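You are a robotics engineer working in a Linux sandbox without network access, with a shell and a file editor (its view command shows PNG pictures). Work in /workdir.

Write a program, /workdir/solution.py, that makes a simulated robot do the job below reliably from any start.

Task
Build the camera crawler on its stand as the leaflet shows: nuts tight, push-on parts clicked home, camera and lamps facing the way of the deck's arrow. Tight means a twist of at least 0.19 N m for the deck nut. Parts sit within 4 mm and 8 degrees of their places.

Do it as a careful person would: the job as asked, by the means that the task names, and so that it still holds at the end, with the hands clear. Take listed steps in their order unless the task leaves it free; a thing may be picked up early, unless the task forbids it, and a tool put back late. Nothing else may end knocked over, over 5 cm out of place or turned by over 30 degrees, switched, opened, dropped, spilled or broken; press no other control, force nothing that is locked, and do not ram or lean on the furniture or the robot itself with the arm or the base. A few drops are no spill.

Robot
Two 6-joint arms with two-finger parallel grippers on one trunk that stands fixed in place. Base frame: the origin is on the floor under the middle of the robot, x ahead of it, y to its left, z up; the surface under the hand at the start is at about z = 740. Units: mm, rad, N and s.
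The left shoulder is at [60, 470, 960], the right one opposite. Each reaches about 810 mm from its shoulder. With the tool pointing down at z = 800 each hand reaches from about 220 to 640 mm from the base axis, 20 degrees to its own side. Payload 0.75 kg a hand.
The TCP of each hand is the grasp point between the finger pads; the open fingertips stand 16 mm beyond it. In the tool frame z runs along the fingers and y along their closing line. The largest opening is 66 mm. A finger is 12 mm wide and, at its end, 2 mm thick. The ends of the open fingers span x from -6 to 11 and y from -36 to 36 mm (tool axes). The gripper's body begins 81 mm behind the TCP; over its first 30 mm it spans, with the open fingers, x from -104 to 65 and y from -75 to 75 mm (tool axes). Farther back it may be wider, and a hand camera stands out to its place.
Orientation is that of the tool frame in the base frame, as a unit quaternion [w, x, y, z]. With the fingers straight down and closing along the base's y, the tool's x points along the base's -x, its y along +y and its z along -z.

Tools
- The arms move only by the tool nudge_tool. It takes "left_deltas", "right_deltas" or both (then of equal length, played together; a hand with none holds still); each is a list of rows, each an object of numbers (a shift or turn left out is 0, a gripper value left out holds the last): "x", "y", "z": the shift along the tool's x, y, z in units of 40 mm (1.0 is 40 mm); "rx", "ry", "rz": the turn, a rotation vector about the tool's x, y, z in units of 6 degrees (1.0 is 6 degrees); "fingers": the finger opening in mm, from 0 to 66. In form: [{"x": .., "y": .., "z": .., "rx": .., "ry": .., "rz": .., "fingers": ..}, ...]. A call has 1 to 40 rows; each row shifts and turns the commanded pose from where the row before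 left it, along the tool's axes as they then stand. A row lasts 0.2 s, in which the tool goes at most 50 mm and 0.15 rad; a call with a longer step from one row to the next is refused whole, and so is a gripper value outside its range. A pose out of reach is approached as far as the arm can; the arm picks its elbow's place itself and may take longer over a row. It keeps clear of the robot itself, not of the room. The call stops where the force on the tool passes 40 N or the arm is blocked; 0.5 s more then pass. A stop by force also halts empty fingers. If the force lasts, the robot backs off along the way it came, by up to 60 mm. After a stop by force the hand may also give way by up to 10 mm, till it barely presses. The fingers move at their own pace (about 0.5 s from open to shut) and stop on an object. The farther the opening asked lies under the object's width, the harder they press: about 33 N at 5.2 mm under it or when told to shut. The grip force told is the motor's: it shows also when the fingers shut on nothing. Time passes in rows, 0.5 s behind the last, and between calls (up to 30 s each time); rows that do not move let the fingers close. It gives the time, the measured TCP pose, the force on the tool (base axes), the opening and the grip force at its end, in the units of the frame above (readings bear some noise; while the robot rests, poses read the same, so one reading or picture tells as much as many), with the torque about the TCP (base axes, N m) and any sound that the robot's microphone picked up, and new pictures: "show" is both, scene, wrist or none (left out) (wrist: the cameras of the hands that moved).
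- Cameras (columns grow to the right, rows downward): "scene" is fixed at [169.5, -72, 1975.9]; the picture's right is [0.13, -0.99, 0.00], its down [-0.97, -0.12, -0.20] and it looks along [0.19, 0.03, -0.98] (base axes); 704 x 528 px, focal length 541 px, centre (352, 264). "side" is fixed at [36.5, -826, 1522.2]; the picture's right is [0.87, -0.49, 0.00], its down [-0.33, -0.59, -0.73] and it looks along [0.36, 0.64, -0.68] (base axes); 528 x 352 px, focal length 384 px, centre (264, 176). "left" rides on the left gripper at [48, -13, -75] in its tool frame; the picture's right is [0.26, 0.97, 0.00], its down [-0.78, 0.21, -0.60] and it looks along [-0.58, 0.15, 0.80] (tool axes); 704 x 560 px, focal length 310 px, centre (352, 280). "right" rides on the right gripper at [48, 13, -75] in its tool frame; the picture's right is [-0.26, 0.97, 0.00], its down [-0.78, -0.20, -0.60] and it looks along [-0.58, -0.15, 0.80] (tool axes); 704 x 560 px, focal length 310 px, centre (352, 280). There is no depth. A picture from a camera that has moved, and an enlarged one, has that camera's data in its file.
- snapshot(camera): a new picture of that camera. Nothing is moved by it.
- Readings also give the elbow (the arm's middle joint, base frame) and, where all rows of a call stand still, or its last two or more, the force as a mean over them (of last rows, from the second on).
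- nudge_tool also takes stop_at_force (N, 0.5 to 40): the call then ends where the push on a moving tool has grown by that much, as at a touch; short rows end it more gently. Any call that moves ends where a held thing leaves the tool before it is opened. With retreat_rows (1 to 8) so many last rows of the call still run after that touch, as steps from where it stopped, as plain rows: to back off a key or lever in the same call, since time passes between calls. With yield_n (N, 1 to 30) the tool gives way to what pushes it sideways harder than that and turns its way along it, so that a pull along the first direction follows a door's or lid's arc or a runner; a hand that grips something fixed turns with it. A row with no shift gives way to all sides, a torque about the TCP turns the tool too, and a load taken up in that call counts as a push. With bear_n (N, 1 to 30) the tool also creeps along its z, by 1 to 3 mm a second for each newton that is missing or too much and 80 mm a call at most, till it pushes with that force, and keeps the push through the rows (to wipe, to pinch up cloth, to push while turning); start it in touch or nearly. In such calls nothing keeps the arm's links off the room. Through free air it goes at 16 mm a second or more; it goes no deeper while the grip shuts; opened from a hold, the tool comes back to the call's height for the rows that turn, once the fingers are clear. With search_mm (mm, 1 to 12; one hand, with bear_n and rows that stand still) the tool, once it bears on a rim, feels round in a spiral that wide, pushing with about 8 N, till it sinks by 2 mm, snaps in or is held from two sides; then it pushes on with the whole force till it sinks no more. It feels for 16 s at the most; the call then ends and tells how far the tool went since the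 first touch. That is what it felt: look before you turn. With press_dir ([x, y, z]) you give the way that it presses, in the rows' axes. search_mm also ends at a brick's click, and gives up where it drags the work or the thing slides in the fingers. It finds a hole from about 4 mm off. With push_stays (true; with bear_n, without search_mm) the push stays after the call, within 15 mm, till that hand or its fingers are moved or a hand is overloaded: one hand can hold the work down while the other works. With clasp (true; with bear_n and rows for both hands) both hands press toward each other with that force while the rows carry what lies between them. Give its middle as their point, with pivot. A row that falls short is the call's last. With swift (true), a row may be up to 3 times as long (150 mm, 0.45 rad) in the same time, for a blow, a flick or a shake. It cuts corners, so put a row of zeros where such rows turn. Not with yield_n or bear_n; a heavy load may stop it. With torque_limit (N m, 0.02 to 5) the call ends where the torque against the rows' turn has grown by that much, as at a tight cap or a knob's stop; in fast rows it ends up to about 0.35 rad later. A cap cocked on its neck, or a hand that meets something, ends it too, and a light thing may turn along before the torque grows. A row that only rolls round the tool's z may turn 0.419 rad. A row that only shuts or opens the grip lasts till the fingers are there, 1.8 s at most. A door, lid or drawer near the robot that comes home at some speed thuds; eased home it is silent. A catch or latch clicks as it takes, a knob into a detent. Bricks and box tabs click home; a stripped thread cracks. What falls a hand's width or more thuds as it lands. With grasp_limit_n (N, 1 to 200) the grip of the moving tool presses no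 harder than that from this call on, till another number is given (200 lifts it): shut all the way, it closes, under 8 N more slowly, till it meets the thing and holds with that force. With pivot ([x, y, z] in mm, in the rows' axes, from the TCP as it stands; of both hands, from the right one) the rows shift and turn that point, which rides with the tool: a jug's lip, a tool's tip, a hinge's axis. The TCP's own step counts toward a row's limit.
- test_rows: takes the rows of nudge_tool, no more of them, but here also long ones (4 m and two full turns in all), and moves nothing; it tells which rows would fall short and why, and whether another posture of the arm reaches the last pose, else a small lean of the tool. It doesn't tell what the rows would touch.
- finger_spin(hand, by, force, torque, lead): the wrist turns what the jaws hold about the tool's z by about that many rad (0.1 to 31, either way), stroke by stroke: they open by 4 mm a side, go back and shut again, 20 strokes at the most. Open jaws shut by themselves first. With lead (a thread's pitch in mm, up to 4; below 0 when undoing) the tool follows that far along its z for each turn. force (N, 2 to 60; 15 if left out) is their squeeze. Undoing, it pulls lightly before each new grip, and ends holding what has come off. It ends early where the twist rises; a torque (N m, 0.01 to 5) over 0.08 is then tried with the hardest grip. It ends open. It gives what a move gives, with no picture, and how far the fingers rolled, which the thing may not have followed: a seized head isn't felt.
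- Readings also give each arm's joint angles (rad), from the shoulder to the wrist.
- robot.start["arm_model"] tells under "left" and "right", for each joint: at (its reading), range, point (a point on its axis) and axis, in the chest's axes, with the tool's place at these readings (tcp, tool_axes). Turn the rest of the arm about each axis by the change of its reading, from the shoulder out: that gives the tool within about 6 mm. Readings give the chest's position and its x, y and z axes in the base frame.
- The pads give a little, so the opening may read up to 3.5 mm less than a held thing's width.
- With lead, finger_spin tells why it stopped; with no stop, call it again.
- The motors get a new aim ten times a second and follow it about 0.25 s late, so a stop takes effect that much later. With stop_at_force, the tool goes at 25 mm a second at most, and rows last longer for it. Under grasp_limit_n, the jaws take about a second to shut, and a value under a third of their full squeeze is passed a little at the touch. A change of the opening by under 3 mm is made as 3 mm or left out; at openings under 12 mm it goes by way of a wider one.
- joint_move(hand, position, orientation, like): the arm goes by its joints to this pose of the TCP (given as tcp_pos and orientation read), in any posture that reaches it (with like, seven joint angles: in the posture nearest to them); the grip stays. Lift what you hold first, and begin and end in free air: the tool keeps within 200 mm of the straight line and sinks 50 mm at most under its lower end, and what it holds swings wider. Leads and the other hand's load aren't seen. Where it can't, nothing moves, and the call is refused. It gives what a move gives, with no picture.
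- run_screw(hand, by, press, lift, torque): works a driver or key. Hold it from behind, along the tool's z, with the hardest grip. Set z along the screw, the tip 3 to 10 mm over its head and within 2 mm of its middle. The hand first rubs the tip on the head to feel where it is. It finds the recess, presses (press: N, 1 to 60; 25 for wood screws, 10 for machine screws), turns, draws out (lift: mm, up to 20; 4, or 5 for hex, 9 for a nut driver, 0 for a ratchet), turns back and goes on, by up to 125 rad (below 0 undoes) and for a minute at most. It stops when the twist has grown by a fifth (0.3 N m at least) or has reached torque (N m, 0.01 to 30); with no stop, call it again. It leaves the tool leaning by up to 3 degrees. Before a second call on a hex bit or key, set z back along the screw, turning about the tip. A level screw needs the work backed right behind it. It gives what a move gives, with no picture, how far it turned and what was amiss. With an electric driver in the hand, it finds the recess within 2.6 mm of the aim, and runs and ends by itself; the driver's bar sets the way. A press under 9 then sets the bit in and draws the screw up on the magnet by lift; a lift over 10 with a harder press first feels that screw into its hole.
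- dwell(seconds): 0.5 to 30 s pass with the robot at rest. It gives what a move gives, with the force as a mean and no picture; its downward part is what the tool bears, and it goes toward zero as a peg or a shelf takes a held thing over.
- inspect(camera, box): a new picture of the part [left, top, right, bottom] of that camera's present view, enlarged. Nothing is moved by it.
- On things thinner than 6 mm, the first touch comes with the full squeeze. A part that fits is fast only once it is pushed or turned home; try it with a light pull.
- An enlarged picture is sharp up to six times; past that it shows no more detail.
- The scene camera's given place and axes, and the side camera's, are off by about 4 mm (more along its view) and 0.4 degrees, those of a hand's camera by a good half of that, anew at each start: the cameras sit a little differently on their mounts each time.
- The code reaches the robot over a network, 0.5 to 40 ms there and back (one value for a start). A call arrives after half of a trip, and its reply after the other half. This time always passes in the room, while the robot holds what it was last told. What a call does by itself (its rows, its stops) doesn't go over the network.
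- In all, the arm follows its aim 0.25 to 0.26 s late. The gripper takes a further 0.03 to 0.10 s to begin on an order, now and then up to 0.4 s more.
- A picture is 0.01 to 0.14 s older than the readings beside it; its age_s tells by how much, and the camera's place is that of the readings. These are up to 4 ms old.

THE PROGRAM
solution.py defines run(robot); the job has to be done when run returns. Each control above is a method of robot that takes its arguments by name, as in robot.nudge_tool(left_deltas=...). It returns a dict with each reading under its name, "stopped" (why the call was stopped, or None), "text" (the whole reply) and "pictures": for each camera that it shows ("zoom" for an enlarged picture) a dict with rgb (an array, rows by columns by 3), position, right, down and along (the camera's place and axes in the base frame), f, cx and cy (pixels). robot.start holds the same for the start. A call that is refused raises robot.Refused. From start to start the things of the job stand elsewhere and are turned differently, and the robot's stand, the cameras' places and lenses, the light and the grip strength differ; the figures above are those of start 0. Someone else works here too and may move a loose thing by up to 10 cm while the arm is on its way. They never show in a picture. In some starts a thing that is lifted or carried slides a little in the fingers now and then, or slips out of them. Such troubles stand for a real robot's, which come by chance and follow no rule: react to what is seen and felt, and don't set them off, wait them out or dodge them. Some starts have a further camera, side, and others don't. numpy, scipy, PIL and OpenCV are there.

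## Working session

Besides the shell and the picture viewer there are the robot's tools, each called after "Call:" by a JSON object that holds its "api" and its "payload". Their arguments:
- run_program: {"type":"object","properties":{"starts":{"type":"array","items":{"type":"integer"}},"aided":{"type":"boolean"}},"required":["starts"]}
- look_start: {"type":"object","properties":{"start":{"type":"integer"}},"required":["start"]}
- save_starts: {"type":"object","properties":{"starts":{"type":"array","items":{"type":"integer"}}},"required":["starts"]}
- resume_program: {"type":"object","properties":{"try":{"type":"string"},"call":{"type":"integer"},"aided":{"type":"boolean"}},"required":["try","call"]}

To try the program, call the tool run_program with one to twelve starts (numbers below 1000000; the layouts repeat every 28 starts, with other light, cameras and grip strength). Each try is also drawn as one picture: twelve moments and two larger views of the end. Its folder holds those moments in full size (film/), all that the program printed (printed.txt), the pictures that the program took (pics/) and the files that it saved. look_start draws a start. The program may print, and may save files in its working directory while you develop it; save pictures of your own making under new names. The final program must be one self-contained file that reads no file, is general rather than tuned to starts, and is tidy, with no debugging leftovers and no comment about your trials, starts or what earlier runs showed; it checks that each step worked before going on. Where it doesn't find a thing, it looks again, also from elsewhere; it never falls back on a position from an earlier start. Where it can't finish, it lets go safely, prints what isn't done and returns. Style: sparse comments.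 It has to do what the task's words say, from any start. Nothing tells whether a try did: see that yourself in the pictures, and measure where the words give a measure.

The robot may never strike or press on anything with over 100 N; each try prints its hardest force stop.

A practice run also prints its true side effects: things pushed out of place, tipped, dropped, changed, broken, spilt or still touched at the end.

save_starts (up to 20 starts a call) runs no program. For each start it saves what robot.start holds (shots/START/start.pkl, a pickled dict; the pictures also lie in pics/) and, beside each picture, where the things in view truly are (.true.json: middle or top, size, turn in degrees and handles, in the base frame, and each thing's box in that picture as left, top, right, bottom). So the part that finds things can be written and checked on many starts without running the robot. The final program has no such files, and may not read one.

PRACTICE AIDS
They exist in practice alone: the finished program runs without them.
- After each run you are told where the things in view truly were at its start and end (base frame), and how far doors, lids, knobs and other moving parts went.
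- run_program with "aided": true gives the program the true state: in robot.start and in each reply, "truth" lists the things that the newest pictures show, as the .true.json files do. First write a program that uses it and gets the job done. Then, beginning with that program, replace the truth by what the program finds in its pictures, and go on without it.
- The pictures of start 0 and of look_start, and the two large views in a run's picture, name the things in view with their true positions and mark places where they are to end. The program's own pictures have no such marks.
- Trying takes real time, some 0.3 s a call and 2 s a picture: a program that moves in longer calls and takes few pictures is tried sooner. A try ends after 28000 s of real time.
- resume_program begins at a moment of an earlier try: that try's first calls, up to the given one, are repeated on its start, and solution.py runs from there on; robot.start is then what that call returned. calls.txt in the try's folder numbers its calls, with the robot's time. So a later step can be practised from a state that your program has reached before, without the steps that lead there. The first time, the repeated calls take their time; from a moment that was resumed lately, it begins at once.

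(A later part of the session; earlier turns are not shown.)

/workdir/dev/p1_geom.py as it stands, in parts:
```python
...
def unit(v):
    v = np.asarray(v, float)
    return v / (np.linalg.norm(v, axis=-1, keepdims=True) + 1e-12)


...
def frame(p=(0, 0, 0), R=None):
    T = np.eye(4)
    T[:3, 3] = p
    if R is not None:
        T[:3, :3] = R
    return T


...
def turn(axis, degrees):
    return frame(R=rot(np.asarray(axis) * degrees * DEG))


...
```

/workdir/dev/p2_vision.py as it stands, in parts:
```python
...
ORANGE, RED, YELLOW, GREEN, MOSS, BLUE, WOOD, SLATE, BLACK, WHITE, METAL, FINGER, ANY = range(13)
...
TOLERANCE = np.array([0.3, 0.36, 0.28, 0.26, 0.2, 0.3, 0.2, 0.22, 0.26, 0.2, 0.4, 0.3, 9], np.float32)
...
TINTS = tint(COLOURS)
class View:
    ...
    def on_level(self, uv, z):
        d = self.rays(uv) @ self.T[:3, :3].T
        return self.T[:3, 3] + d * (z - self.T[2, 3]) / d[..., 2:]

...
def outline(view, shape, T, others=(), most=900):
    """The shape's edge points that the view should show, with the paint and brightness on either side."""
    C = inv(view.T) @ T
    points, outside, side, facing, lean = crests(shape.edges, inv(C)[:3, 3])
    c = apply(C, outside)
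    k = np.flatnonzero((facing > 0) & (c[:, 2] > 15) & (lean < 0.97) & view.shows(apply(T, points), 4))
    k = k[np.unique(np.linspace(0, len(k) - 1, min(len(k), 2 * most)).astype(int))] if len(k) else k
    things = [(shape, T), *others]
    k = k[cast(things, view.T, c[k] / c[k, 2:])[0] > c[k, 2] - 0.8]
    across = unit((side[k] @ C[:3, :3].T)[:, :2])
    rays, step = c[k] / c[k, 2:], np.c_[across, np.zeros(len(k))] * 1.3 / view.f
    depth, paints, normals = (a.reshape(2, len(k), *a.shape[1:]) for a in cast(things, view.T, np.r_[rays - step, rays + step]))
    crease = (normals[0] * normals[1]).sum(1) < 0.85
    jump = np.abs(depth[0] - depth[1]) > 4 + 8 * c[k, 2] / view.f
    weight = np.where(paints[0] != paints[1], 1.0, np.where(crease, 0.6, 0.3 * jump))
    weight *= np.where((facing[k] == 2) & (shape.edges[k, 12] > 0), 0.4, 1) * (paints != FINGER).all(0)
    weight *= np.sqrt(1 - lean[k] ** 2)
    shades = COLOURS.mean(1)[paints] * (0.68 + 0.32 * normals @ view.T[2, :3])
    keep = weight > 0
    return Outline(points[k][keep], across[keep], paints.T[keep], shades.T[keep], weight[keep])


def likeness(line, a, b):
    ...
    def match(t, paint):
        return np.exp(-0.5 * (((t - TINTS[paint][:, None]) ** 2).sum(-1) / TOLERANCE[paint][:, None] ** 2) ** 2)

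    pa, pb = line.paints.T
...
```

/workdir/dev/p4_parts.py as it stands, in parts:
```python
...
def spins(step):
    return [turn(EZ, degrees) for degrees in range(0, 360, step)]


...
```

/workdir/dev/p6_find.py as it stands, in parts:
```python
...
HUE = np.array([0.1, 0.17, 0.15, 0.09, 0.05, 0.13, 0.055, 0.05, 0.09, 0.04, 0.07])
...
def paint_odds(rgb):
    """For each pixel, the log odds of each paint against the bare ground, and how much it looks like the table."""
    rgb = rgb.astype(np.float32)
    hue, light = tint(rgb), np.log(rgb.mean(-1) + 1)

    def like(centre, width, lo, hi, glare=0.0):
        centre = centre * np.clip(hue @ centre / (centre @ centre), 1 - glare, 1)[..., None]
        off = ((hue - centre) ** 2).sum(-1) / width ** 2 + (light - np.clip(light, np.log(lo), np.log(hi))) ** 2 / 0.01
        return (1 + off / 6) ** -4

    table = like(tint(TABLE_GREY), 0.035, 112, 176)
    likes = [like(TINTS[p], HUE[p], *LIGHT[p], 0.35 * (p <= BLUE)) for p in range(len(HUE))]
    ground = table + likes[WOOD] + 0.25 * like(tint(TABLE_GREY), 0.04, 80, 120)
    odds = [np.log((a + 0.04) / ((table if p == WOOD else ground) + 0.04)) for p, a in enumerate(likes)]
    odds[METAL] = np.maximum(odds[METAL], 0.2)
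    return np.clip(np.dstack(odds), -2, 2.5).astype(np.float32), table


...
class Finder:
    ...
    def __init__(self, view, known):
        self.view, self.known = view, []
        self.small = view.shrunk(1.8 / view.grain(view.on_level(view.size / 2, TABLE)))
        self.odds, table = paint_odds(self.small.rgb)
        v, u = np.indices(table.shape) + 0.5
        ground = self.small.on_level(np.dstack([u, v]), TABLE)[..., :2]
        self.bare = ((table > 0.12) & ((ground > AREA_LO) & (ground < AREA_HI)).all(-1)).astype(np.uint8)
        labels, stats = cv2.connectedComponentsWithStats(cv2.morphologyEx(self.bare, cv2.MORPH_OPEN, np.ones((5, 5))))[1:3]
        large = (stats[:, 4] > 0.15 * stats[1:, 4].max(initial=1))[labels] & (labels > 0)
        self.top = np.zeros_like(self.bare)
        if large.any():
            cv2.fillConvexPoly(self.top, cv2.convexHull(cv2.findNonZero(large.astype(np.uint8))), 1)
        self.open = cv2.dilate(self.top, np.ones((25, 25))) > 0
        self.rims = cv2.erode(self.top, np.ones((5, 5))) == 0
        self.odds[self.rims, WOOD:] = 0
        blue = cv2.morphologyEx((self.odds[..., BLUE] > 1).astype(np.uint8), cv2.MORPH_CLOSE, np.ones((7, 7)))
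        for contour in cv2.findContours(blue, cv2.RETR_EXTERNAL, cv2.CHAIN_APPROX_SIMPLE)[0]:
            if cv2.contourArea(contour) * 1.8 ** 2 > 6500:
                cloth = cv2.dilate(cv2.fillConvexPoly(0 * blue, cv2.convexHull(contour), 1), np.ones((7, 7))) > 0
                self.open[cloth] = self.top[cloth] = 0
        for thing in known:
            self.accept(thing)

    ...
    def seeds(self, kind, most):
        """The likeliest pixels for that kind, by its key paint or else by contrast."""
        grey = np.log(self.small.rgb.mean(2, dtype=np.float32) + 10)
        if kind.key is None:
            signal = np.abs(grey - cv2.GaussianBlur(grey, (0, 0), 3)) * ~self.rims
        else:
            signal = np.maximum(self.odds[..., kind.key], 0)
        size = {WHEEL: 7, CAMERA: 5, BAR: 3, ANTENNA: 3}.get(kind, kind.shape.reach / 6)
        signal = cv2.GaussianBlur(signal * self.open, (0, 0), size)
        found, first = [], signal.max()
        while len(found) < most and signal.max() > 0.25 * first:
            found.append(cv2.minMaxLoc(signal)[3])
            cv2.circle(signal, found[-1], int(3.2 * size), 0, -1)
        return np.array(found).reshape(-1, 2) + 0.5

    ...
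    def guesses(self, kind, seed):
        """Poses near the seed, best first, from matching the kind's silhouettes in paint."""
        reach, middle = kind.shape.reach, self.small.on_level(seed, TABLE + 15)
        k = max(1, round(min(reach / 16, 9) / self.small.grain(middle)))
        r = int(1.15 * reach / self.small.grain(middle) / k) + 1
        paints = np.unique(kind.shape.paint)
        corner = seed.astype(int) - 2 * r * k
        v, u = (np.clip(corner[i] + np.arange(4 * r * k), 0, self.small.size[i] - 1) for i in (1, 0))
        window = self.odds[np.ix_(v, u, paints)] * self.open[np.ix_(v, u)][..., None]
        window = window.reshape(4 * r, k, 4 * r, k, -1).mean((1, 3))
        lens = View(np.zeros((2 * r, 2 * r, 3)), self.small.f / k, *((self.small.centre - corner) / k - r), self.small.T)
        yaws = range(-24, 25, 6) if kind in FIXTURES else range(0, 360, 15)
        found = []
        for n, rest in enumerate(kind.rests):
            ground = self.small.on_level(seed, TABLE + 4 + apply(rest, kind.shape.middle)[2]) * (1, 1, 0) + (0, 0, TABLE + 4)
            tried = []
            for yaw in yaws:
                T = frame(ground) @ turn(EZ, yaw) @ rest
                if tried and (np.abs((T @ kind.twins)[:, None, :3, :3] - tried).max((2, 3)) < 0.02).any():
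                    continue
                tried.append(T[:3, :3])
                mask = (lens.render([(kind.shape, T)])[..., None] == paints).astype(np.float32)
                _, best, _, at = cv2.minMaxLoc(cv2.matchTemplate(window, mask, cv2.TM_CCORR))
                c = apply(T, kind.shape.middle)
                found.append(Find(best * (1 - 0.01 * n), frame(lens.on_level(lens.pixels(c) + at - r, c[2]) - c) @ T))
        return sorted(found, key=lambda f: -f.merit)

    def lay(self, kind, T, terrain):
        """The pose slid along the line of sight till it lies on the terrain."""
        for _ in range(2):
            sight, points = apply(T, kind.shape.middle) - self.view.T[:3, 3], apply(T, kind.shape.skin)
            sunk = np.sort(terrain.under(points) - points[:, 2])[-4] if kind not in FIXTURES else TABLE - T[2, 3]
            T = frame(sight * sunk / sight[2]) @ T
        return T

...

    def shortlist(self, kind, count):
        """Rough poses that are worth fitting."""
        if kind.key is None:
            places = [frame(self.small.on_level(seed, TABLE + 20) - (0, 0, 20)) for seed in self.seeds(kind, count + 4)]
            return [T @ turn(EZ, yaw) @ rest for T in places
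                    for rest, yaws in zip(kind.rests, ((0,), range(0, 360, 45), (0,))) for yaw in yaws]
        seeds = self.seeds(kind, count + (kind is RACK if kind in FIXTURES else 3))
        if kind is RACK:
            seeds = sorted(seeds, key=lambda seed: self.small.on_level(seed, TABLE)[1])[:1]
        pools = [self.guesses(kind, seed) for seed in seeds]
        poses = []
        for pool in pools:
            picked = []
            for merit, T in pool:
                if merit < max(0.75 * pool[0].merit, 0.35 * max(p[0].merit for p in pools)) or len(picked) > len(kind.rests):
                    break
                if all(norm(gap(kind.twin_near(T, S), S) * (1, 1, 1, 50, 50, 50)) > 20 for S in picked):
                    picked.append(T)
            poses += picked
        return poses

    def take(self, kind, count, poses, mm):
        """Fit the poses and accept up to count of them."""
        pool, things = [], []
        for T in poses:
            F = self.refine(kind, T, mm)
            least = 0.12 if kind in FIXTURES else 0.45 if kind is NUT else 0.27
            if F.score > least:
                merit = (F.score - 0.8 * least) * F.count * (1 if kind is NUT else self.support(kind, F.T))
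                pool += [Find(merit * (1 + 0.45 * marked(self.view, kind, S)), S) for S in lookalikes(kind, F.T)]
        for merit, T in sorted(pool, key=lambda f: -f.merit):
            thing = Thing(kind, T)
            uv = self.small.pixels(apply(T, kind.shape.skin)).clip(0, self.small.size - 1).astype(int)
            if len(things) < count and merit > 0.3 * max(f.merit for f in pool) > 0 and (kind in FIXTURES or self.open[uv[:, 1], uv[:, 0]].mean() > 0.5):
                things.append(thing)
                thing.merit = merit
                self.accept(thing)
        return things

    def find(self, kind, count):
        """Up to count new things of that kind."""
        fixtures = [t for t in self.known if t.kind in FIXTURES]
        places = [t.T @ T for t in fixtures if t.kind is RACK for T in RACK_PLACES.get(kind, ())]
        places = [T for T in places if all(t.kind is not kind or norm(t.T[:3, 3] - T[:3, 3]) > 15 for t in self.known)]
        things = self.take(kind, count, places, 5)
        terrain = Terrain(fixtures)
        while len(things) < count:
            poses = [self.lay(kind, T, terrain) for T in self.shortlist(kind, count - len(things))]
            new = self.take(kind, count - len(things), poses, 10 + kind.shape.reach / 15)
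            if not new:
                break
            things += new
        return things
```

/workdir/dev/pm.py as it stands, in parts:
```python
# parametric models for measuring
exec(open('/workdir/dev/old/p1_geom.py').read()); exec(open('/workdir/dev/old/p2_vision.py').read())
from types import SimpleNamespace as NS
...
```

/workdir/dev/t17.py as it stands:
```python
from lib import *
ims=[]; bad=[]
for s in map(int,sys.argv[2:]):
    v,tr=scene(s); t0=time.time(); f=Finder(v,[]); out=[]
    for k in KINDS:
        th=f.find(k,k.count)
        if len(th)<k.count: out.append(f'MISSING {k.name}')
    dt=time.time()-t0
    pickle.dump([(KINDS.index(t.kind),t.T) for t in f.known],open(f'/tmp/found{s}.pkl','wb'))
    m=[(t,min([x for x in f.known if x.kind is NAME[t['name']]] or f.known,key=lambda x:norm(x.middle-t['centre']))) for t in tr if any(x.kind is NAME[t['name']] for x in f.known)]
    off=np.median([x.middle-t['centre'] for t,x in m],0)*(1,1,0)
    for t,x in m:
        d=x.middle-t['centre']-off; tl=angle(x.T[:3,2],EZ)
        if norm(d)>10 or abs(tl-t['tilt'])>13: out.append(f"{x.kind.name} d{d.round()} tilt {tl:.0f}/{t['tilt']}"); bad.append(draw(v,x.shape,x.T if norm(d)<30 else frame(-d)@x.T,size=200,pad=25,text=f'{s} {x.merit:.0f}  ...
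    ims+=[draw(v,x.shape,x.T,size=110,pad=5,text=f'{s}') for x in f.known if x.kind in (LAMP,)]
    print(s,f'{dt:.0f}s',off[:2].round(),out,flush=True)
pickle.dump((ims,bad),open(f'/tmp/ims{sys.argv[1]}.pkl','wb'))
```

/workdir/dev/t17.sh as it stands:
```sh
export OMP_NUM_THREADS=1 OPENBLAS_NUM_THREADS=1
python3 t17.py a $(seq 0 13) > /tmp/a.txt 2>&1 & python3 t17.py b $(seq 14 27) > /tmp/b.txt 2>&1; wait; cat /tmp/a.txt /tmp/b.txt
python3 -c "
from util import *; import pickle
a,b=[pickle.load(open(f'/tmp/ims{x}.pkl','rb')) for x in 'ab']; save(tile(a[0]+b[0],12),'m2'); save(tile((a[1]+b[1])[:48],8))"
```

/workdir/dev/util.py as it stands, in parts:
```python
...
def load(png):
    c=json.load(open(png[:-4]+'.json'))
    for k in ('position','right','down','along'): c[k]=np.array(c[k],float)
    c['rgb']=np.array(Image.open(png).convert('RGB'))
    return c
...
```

View /workdir/pics/m.png

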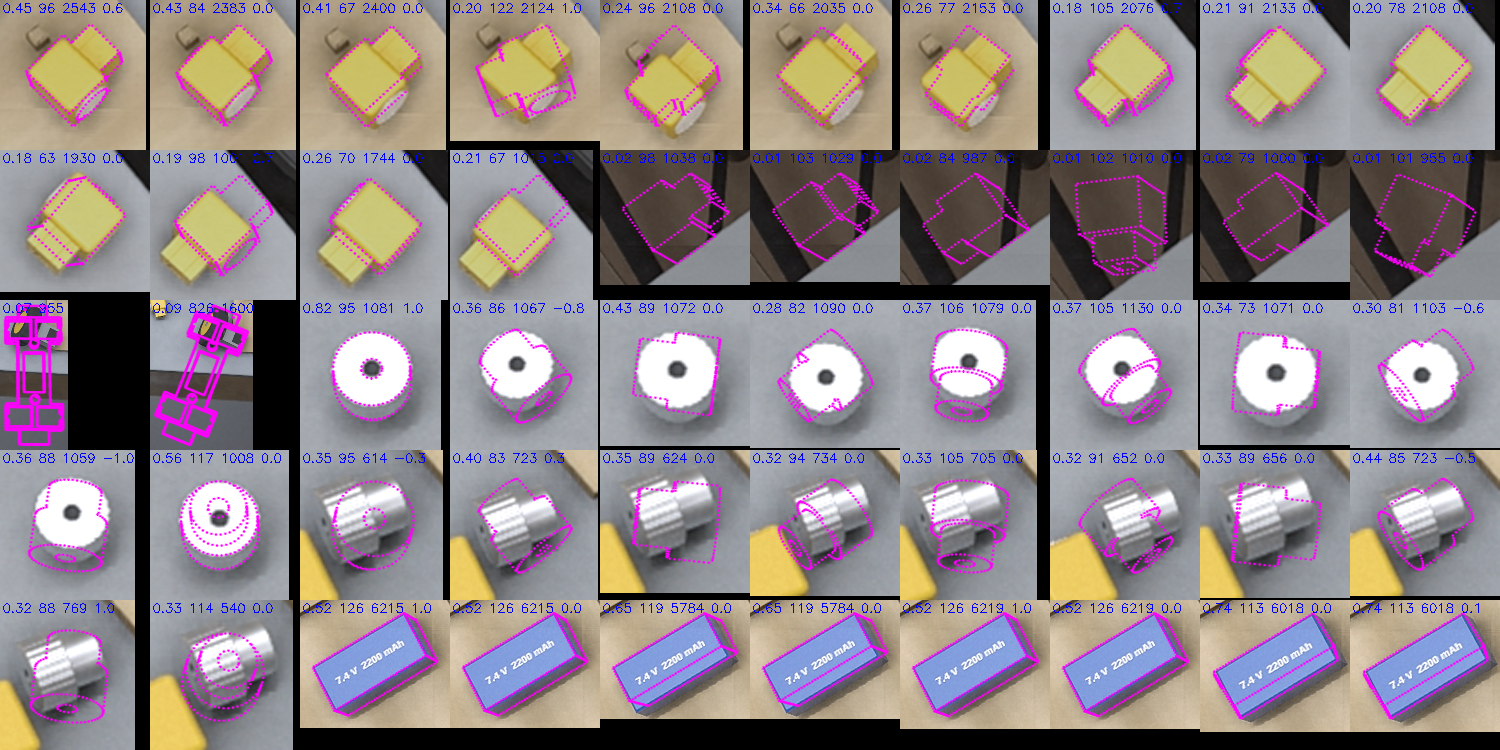

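```bash
cd /workdir/dev; python3 - <<'E'
s=open('p2_vision.py').read()
s=s.replace('''        return np.exp(-0.5 * (((t - TINTS[paint][:, None]) ** 2).sum(-1) / TOLERANCE[paint][:, None] ** 2) ** 2)
''','''        own = TINTS[paint][:, None]
        own = own * np.clip((t * own).sum(-1) / ((own * own).sum(-1) + 1e-6), 0.75, 1)[..., None]
        return np.exp(-0.5 * (((t - own) ** 2).sum(-1) / TOLERANCE[paint][:, None] ** 2) ** 2)
''')
s=s.replace('''    crease = (normals[0]''','''    glancing = np.abs((normals * unit(rays)).sum(-1)) < 0.25
    paints = np.where(glancing & (paints == BLUE), ANY, paints)
    crease = (normals[0]''')
open('p2_vision.py','w').write(s)
s=open('p6_find.py').read()
s=s.replace("0.35 * (p <= BLUE)) for","0.35 * (p <= GREEN)) for")
s=s.replace("        self.odds[self.rims, WOOD:] = 0\n","        self.odds[self.rims] *= np.where(np.arange(len(HUE)) < WOOD, 0.5, 0).astype(np.float32)\n")
s=s.replace("(self.odds[..., BLUE] > 1)","(self.odds[..., BLUE] > np.where(self.rims, 0.8, 1.6))")
s=s.replace('''    def shortlist(self, kind, count):
        """Rough poses that are worth fitting."""
        if kind.key is None:
            places = [frame(self.small.on_level(seed, TABLE + 20) - (0, 0, 20)) for seed in self.seeds(kind, count + 4)]
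            return [T @ turn(EZ, yaw) @ rest for T in places
                    for rest, yaws in zip(kind.rests, ((0,), range(0, 360, 45), (0,))) for yaw in yaws]
''','''    def shortlist(self, kind, count, thorough):
        """Rough poses that are worth fitting."""
        if kind is NUT:
            places = [frame(self.small.on_level(seed, TABLE + 20) - (0, 0, 20)) for seed in self.seeds(kind, count + 4)]
            ways = [kind.rests[0], kind.rests[2]] + [S @ kind.rests[1] for S in spins(20) if thorough]
            return [T @ way for T in places for way in ways]
''')
s=s.replace("else 3))\n        if kind is RACK","else 3 + 3 * thorough))\n        if kind is RACK")
s=s.replace("range(-24, 25, 6) if kind in FIXTURES else range(0, 360, 15)","range(-24, 25, 6) if kind in FIXTURES else range(0, 360, 15)")
s=s.replace('''        while len(things) < count:
            poses = [self.lay(kind, T, terrain) for T in self.shortlist(kind, count - len(things))]
            new = self.take(kind, count - len(things), poses, 10 + kind.shape.reach / 15)
            if not new:
                break
            things += new
''','''        for thorough in (False, False, True):
            if len(things) < count:
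                poses = [self.lay(kind, T, terrain) for T in self.shortlist(kind, count - len(things), thorough)]
                things += self.take(kind, count - len(things), poses, 10 + kind.shape.reach / 15, thorough)
''')
s=s.replace("def take(self, kind, count, poses, mm):","def take(self, kind, count, poses, mm, lenient=False):")
s=s.replace("least = 0.12 if kind in FIXTURES else 0.45 if kind is NUT else 0.27","least = (0.12 if kind in FIXTURES else 0.58 if kind is NUT else 0.3) * (0.7 if lenient else 1)")
s=s.replace("kind.key is None","kind is NUT")
open('p6_find.py','w').write(s)
E
bash t17.sh
```

```text
0 16s [-7.  9.] []
1 15s [6. 1.] []
2 15s [-9.  4.] []
3 13s [-7.  5.] []
4 13s [-3.  8.] []
5 17s [ 7. -9.] []
6 17s [-9.  3.] ['wheel unit d[-9.  7.  8.] tilt 21/32']
7 13s [-10.   7.] ['mast camera d[ 0.  7. 10.] tilt 84/78']
8 16s [ 8. -2.] ['wheel unit d[ 2.  1. -2.] tilt 159/90']
9 13s [-10.   2.] []
10 13s [2. 4.] []
11 11s [0. 0.] []
12 12s [ 5. -5.] []
13 17s [ 3. -1.] []
14 17s [1. 4.] []
15 17s [-2. -5.] ['wheel unit d[0. 2. 1.] tilt 89/156']
16 16s [7. 6.] []
17 15s [-1. 11.] []
18 15s [5. 9.] []
19 14s [-3.  0.] ['wheel unit d[ 3. -0.  2.] tilt 80/61', 'mast camera d[-5. -3.  8.] tilt 87/86']
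20 15s [ 8. -1.] []
21 14s [-9. -1.] []
22 16s [ 0. -7.] []
23 15s [-0. -4.] ['wheel unit d[-2.  0.  2.] tilt 90/26']
24 14s [3. 6.] []
25 21s [14. -6.] ['deck nut d[ 85. 145.   1.] tilt 1/90']
26 15s [-1. -8.] []
27 13s [ 6. -7.] []
```

View /workdir/pics/m2.png

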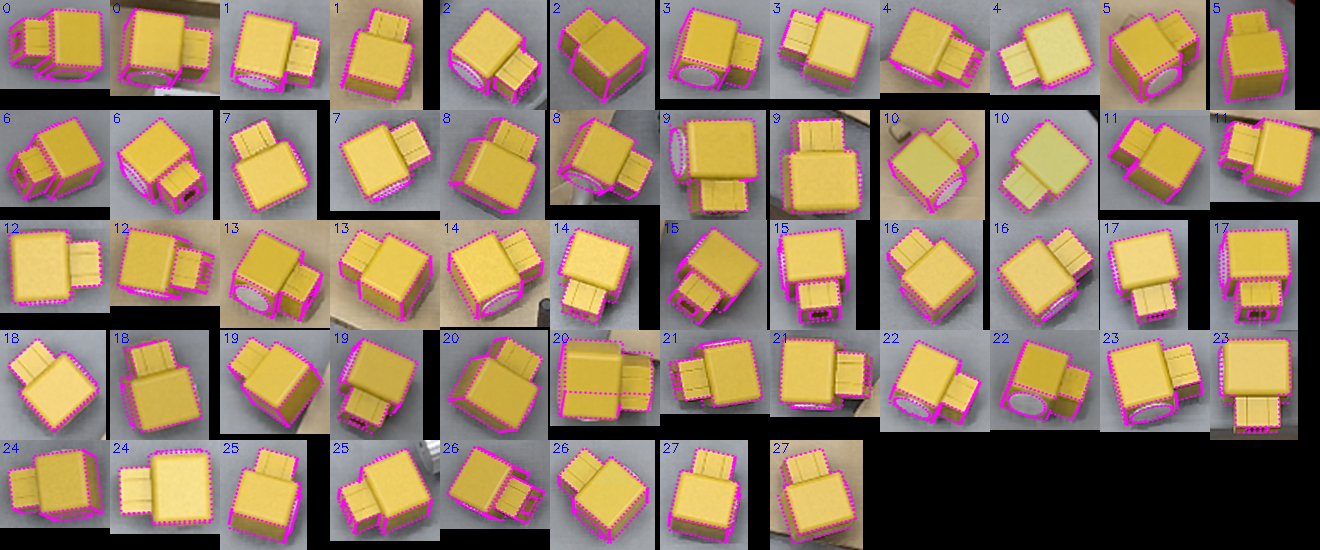

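```bash
cd /workdir/dev
cat t10.py; python3 - <<'E'
import pickle,numpy as np
out,st=pickle.load(open('../runs/010_start4/log.pkl','rb'))
r=out[3][3]; print({k:v for k,v in r.items() if k not in('pictures','truth')}); print({k:v for k,v in r['pictures']['left'].items() if k!='rgb'}); print({k:v for k,v in out[3][4].items() if k!='rgb'} if out[3][4] else None)
E
```

```text
from data import *; import pickle,sys
from scipy.optimize import least_squares
res=pickle.load(open('o10.pkl','rb')); names=['deck','chassis','stand']
def loads(q):
    T,p,a=chain('left',q); out=[]
    m=[((p[1]+p[2])/2,0.8,2),((p[2]+p[3])/2,0.75,4),(p[3]+T[:3,2]*90,1.0,6)]
    return np.array([sum(np.cross(c-p[j],-EZ*9.81*k)@a[j] for c,k,n in m if j<n)/1000 for j in range(6)])
for s,O in res.items():
  O=[o for o in O if o['n'] in names]
  for o in O: o['q']=inverse('left',o['H']); o['g']=loads(o['q'])
  for mode in ('off','off+sag','off+sag+tool','all'):
    def f(x,show=False):
        out=[]; objs={n:moved([o for o in O if o['n']==n][0]['T0'],x[6*i:6*i+6]*[1,1,1,DEG,DEG,DEG]) for i,n in enumerate(names)}
        for o in O:
            true=objs[o['n']]@inv(o['F'].T)@o['H']
            pred=forward('left',o['q']+x[18:24]/1e3+('sag' in mode or mode=='all')*x[24:30]/1e3*o['g'])
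            if mode in('off+sag+tool','all'): pred=pred@frame(x[30:33],rot(x[33:36]*DEG))
            if mode=='all': pred=moved(pred,np.r_[x[36:39],x[39:42]*DEG])
            out.append(gap(pred,true)/[1,1,1,DEG,DEG,DEG])
        if show: return np.array(out)
        return np.r_[(np.array(out)*[1,1,1,3,3,3]).ravel(),x[:18]/([.5,.5,.5,.02,.02,.5]+[1,1,1,2,2,1]+[.5,.5,.5,.02,.02,.5]),x[18:30]/50,x[30:]/5]
    r=least_squares(f,np.zeros(42),loss='soft_l1'); e=f(r.x,True)
    print(s,mode,'mad',np.median(np.abs(e),0)*1.48,'off',r.x[18:24].round(0),'sag',r.x[24:30].round(1),'tool',r.x[30:36].round(1),r.x[36:].round(1))
{'stopped': None, 'clock': 30.2, 'left_tcp_pos': [525.1, 275.5, 888.9], 'left_orientation': [0.032, -0.277, 0.942, -0.185], 'left_ft_force': [0.8, -0.9, 3.0], 'left_mean force': [0.86, -0.67, 2.57], 'left_wrist_torque': [0.01, 0.06, 0.03], 'left_grip_width': 66.1, 'left_finger_force': 0.0, 'left_joint angles': [0.288, 0.442, 0.0, 1.583, 0.358, 0.888, 0.663], 'left_elbow': [233.9, 418.3, 1206.0], 'right_tcp_pos': [71.0, -211.4, 1046.0], 'right_orientation': [0.005, -0.69, 0.724, -0.006], 'right_ft_force': [0.9, 2.1, -0.3], 'right_mean force': [0.71, 2.75, 0.64], 'right_wrist_torque': [0.04, 0.02, -0.05], 'right_grip_width': 66.1, 'right_finger_force': 0.1, 'right_joint angles': [1.541, -0.328, 0.0, 1.958, -0.016, 1.513, 0.016], 'right_elbow': [59.1, -509.9, 1263.0], "left joints allow a turn about the tool's z of": [3.665, -2.269], 'chest position': [0.1, 0.0, 959.9], 'chest axes': [[1.0, 0.0, 0.0], [0.0, 1.0, 0.0], [0.0, 0.0, 1.0]]}
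{'position': array([480.1, 265.2, 964.8]), 'right': array([-0.7102,  0.6154, -0.342 ]), 'down': array([0.4539, 0.7716, 0.4457]), 'along': array([ 0.5381,  0.1613, -0.8273]), 'f': 310.1, 'cx': 352.0, 'cy': 280.0, 'age_s': 0.103}
{'position': array([480.1, 265.2, 964.8]), 'right': array([-0.7102,  0.6154, -0.342 ]), 'down': array([0.4539, 0.7716, 0.4457]), 'along': array([ 0.5381,  0.1613, -0.8273]), 'f': 529.9, 'cx': 351.7, 'cy': 467.7, 'age_s': 0.11}
```

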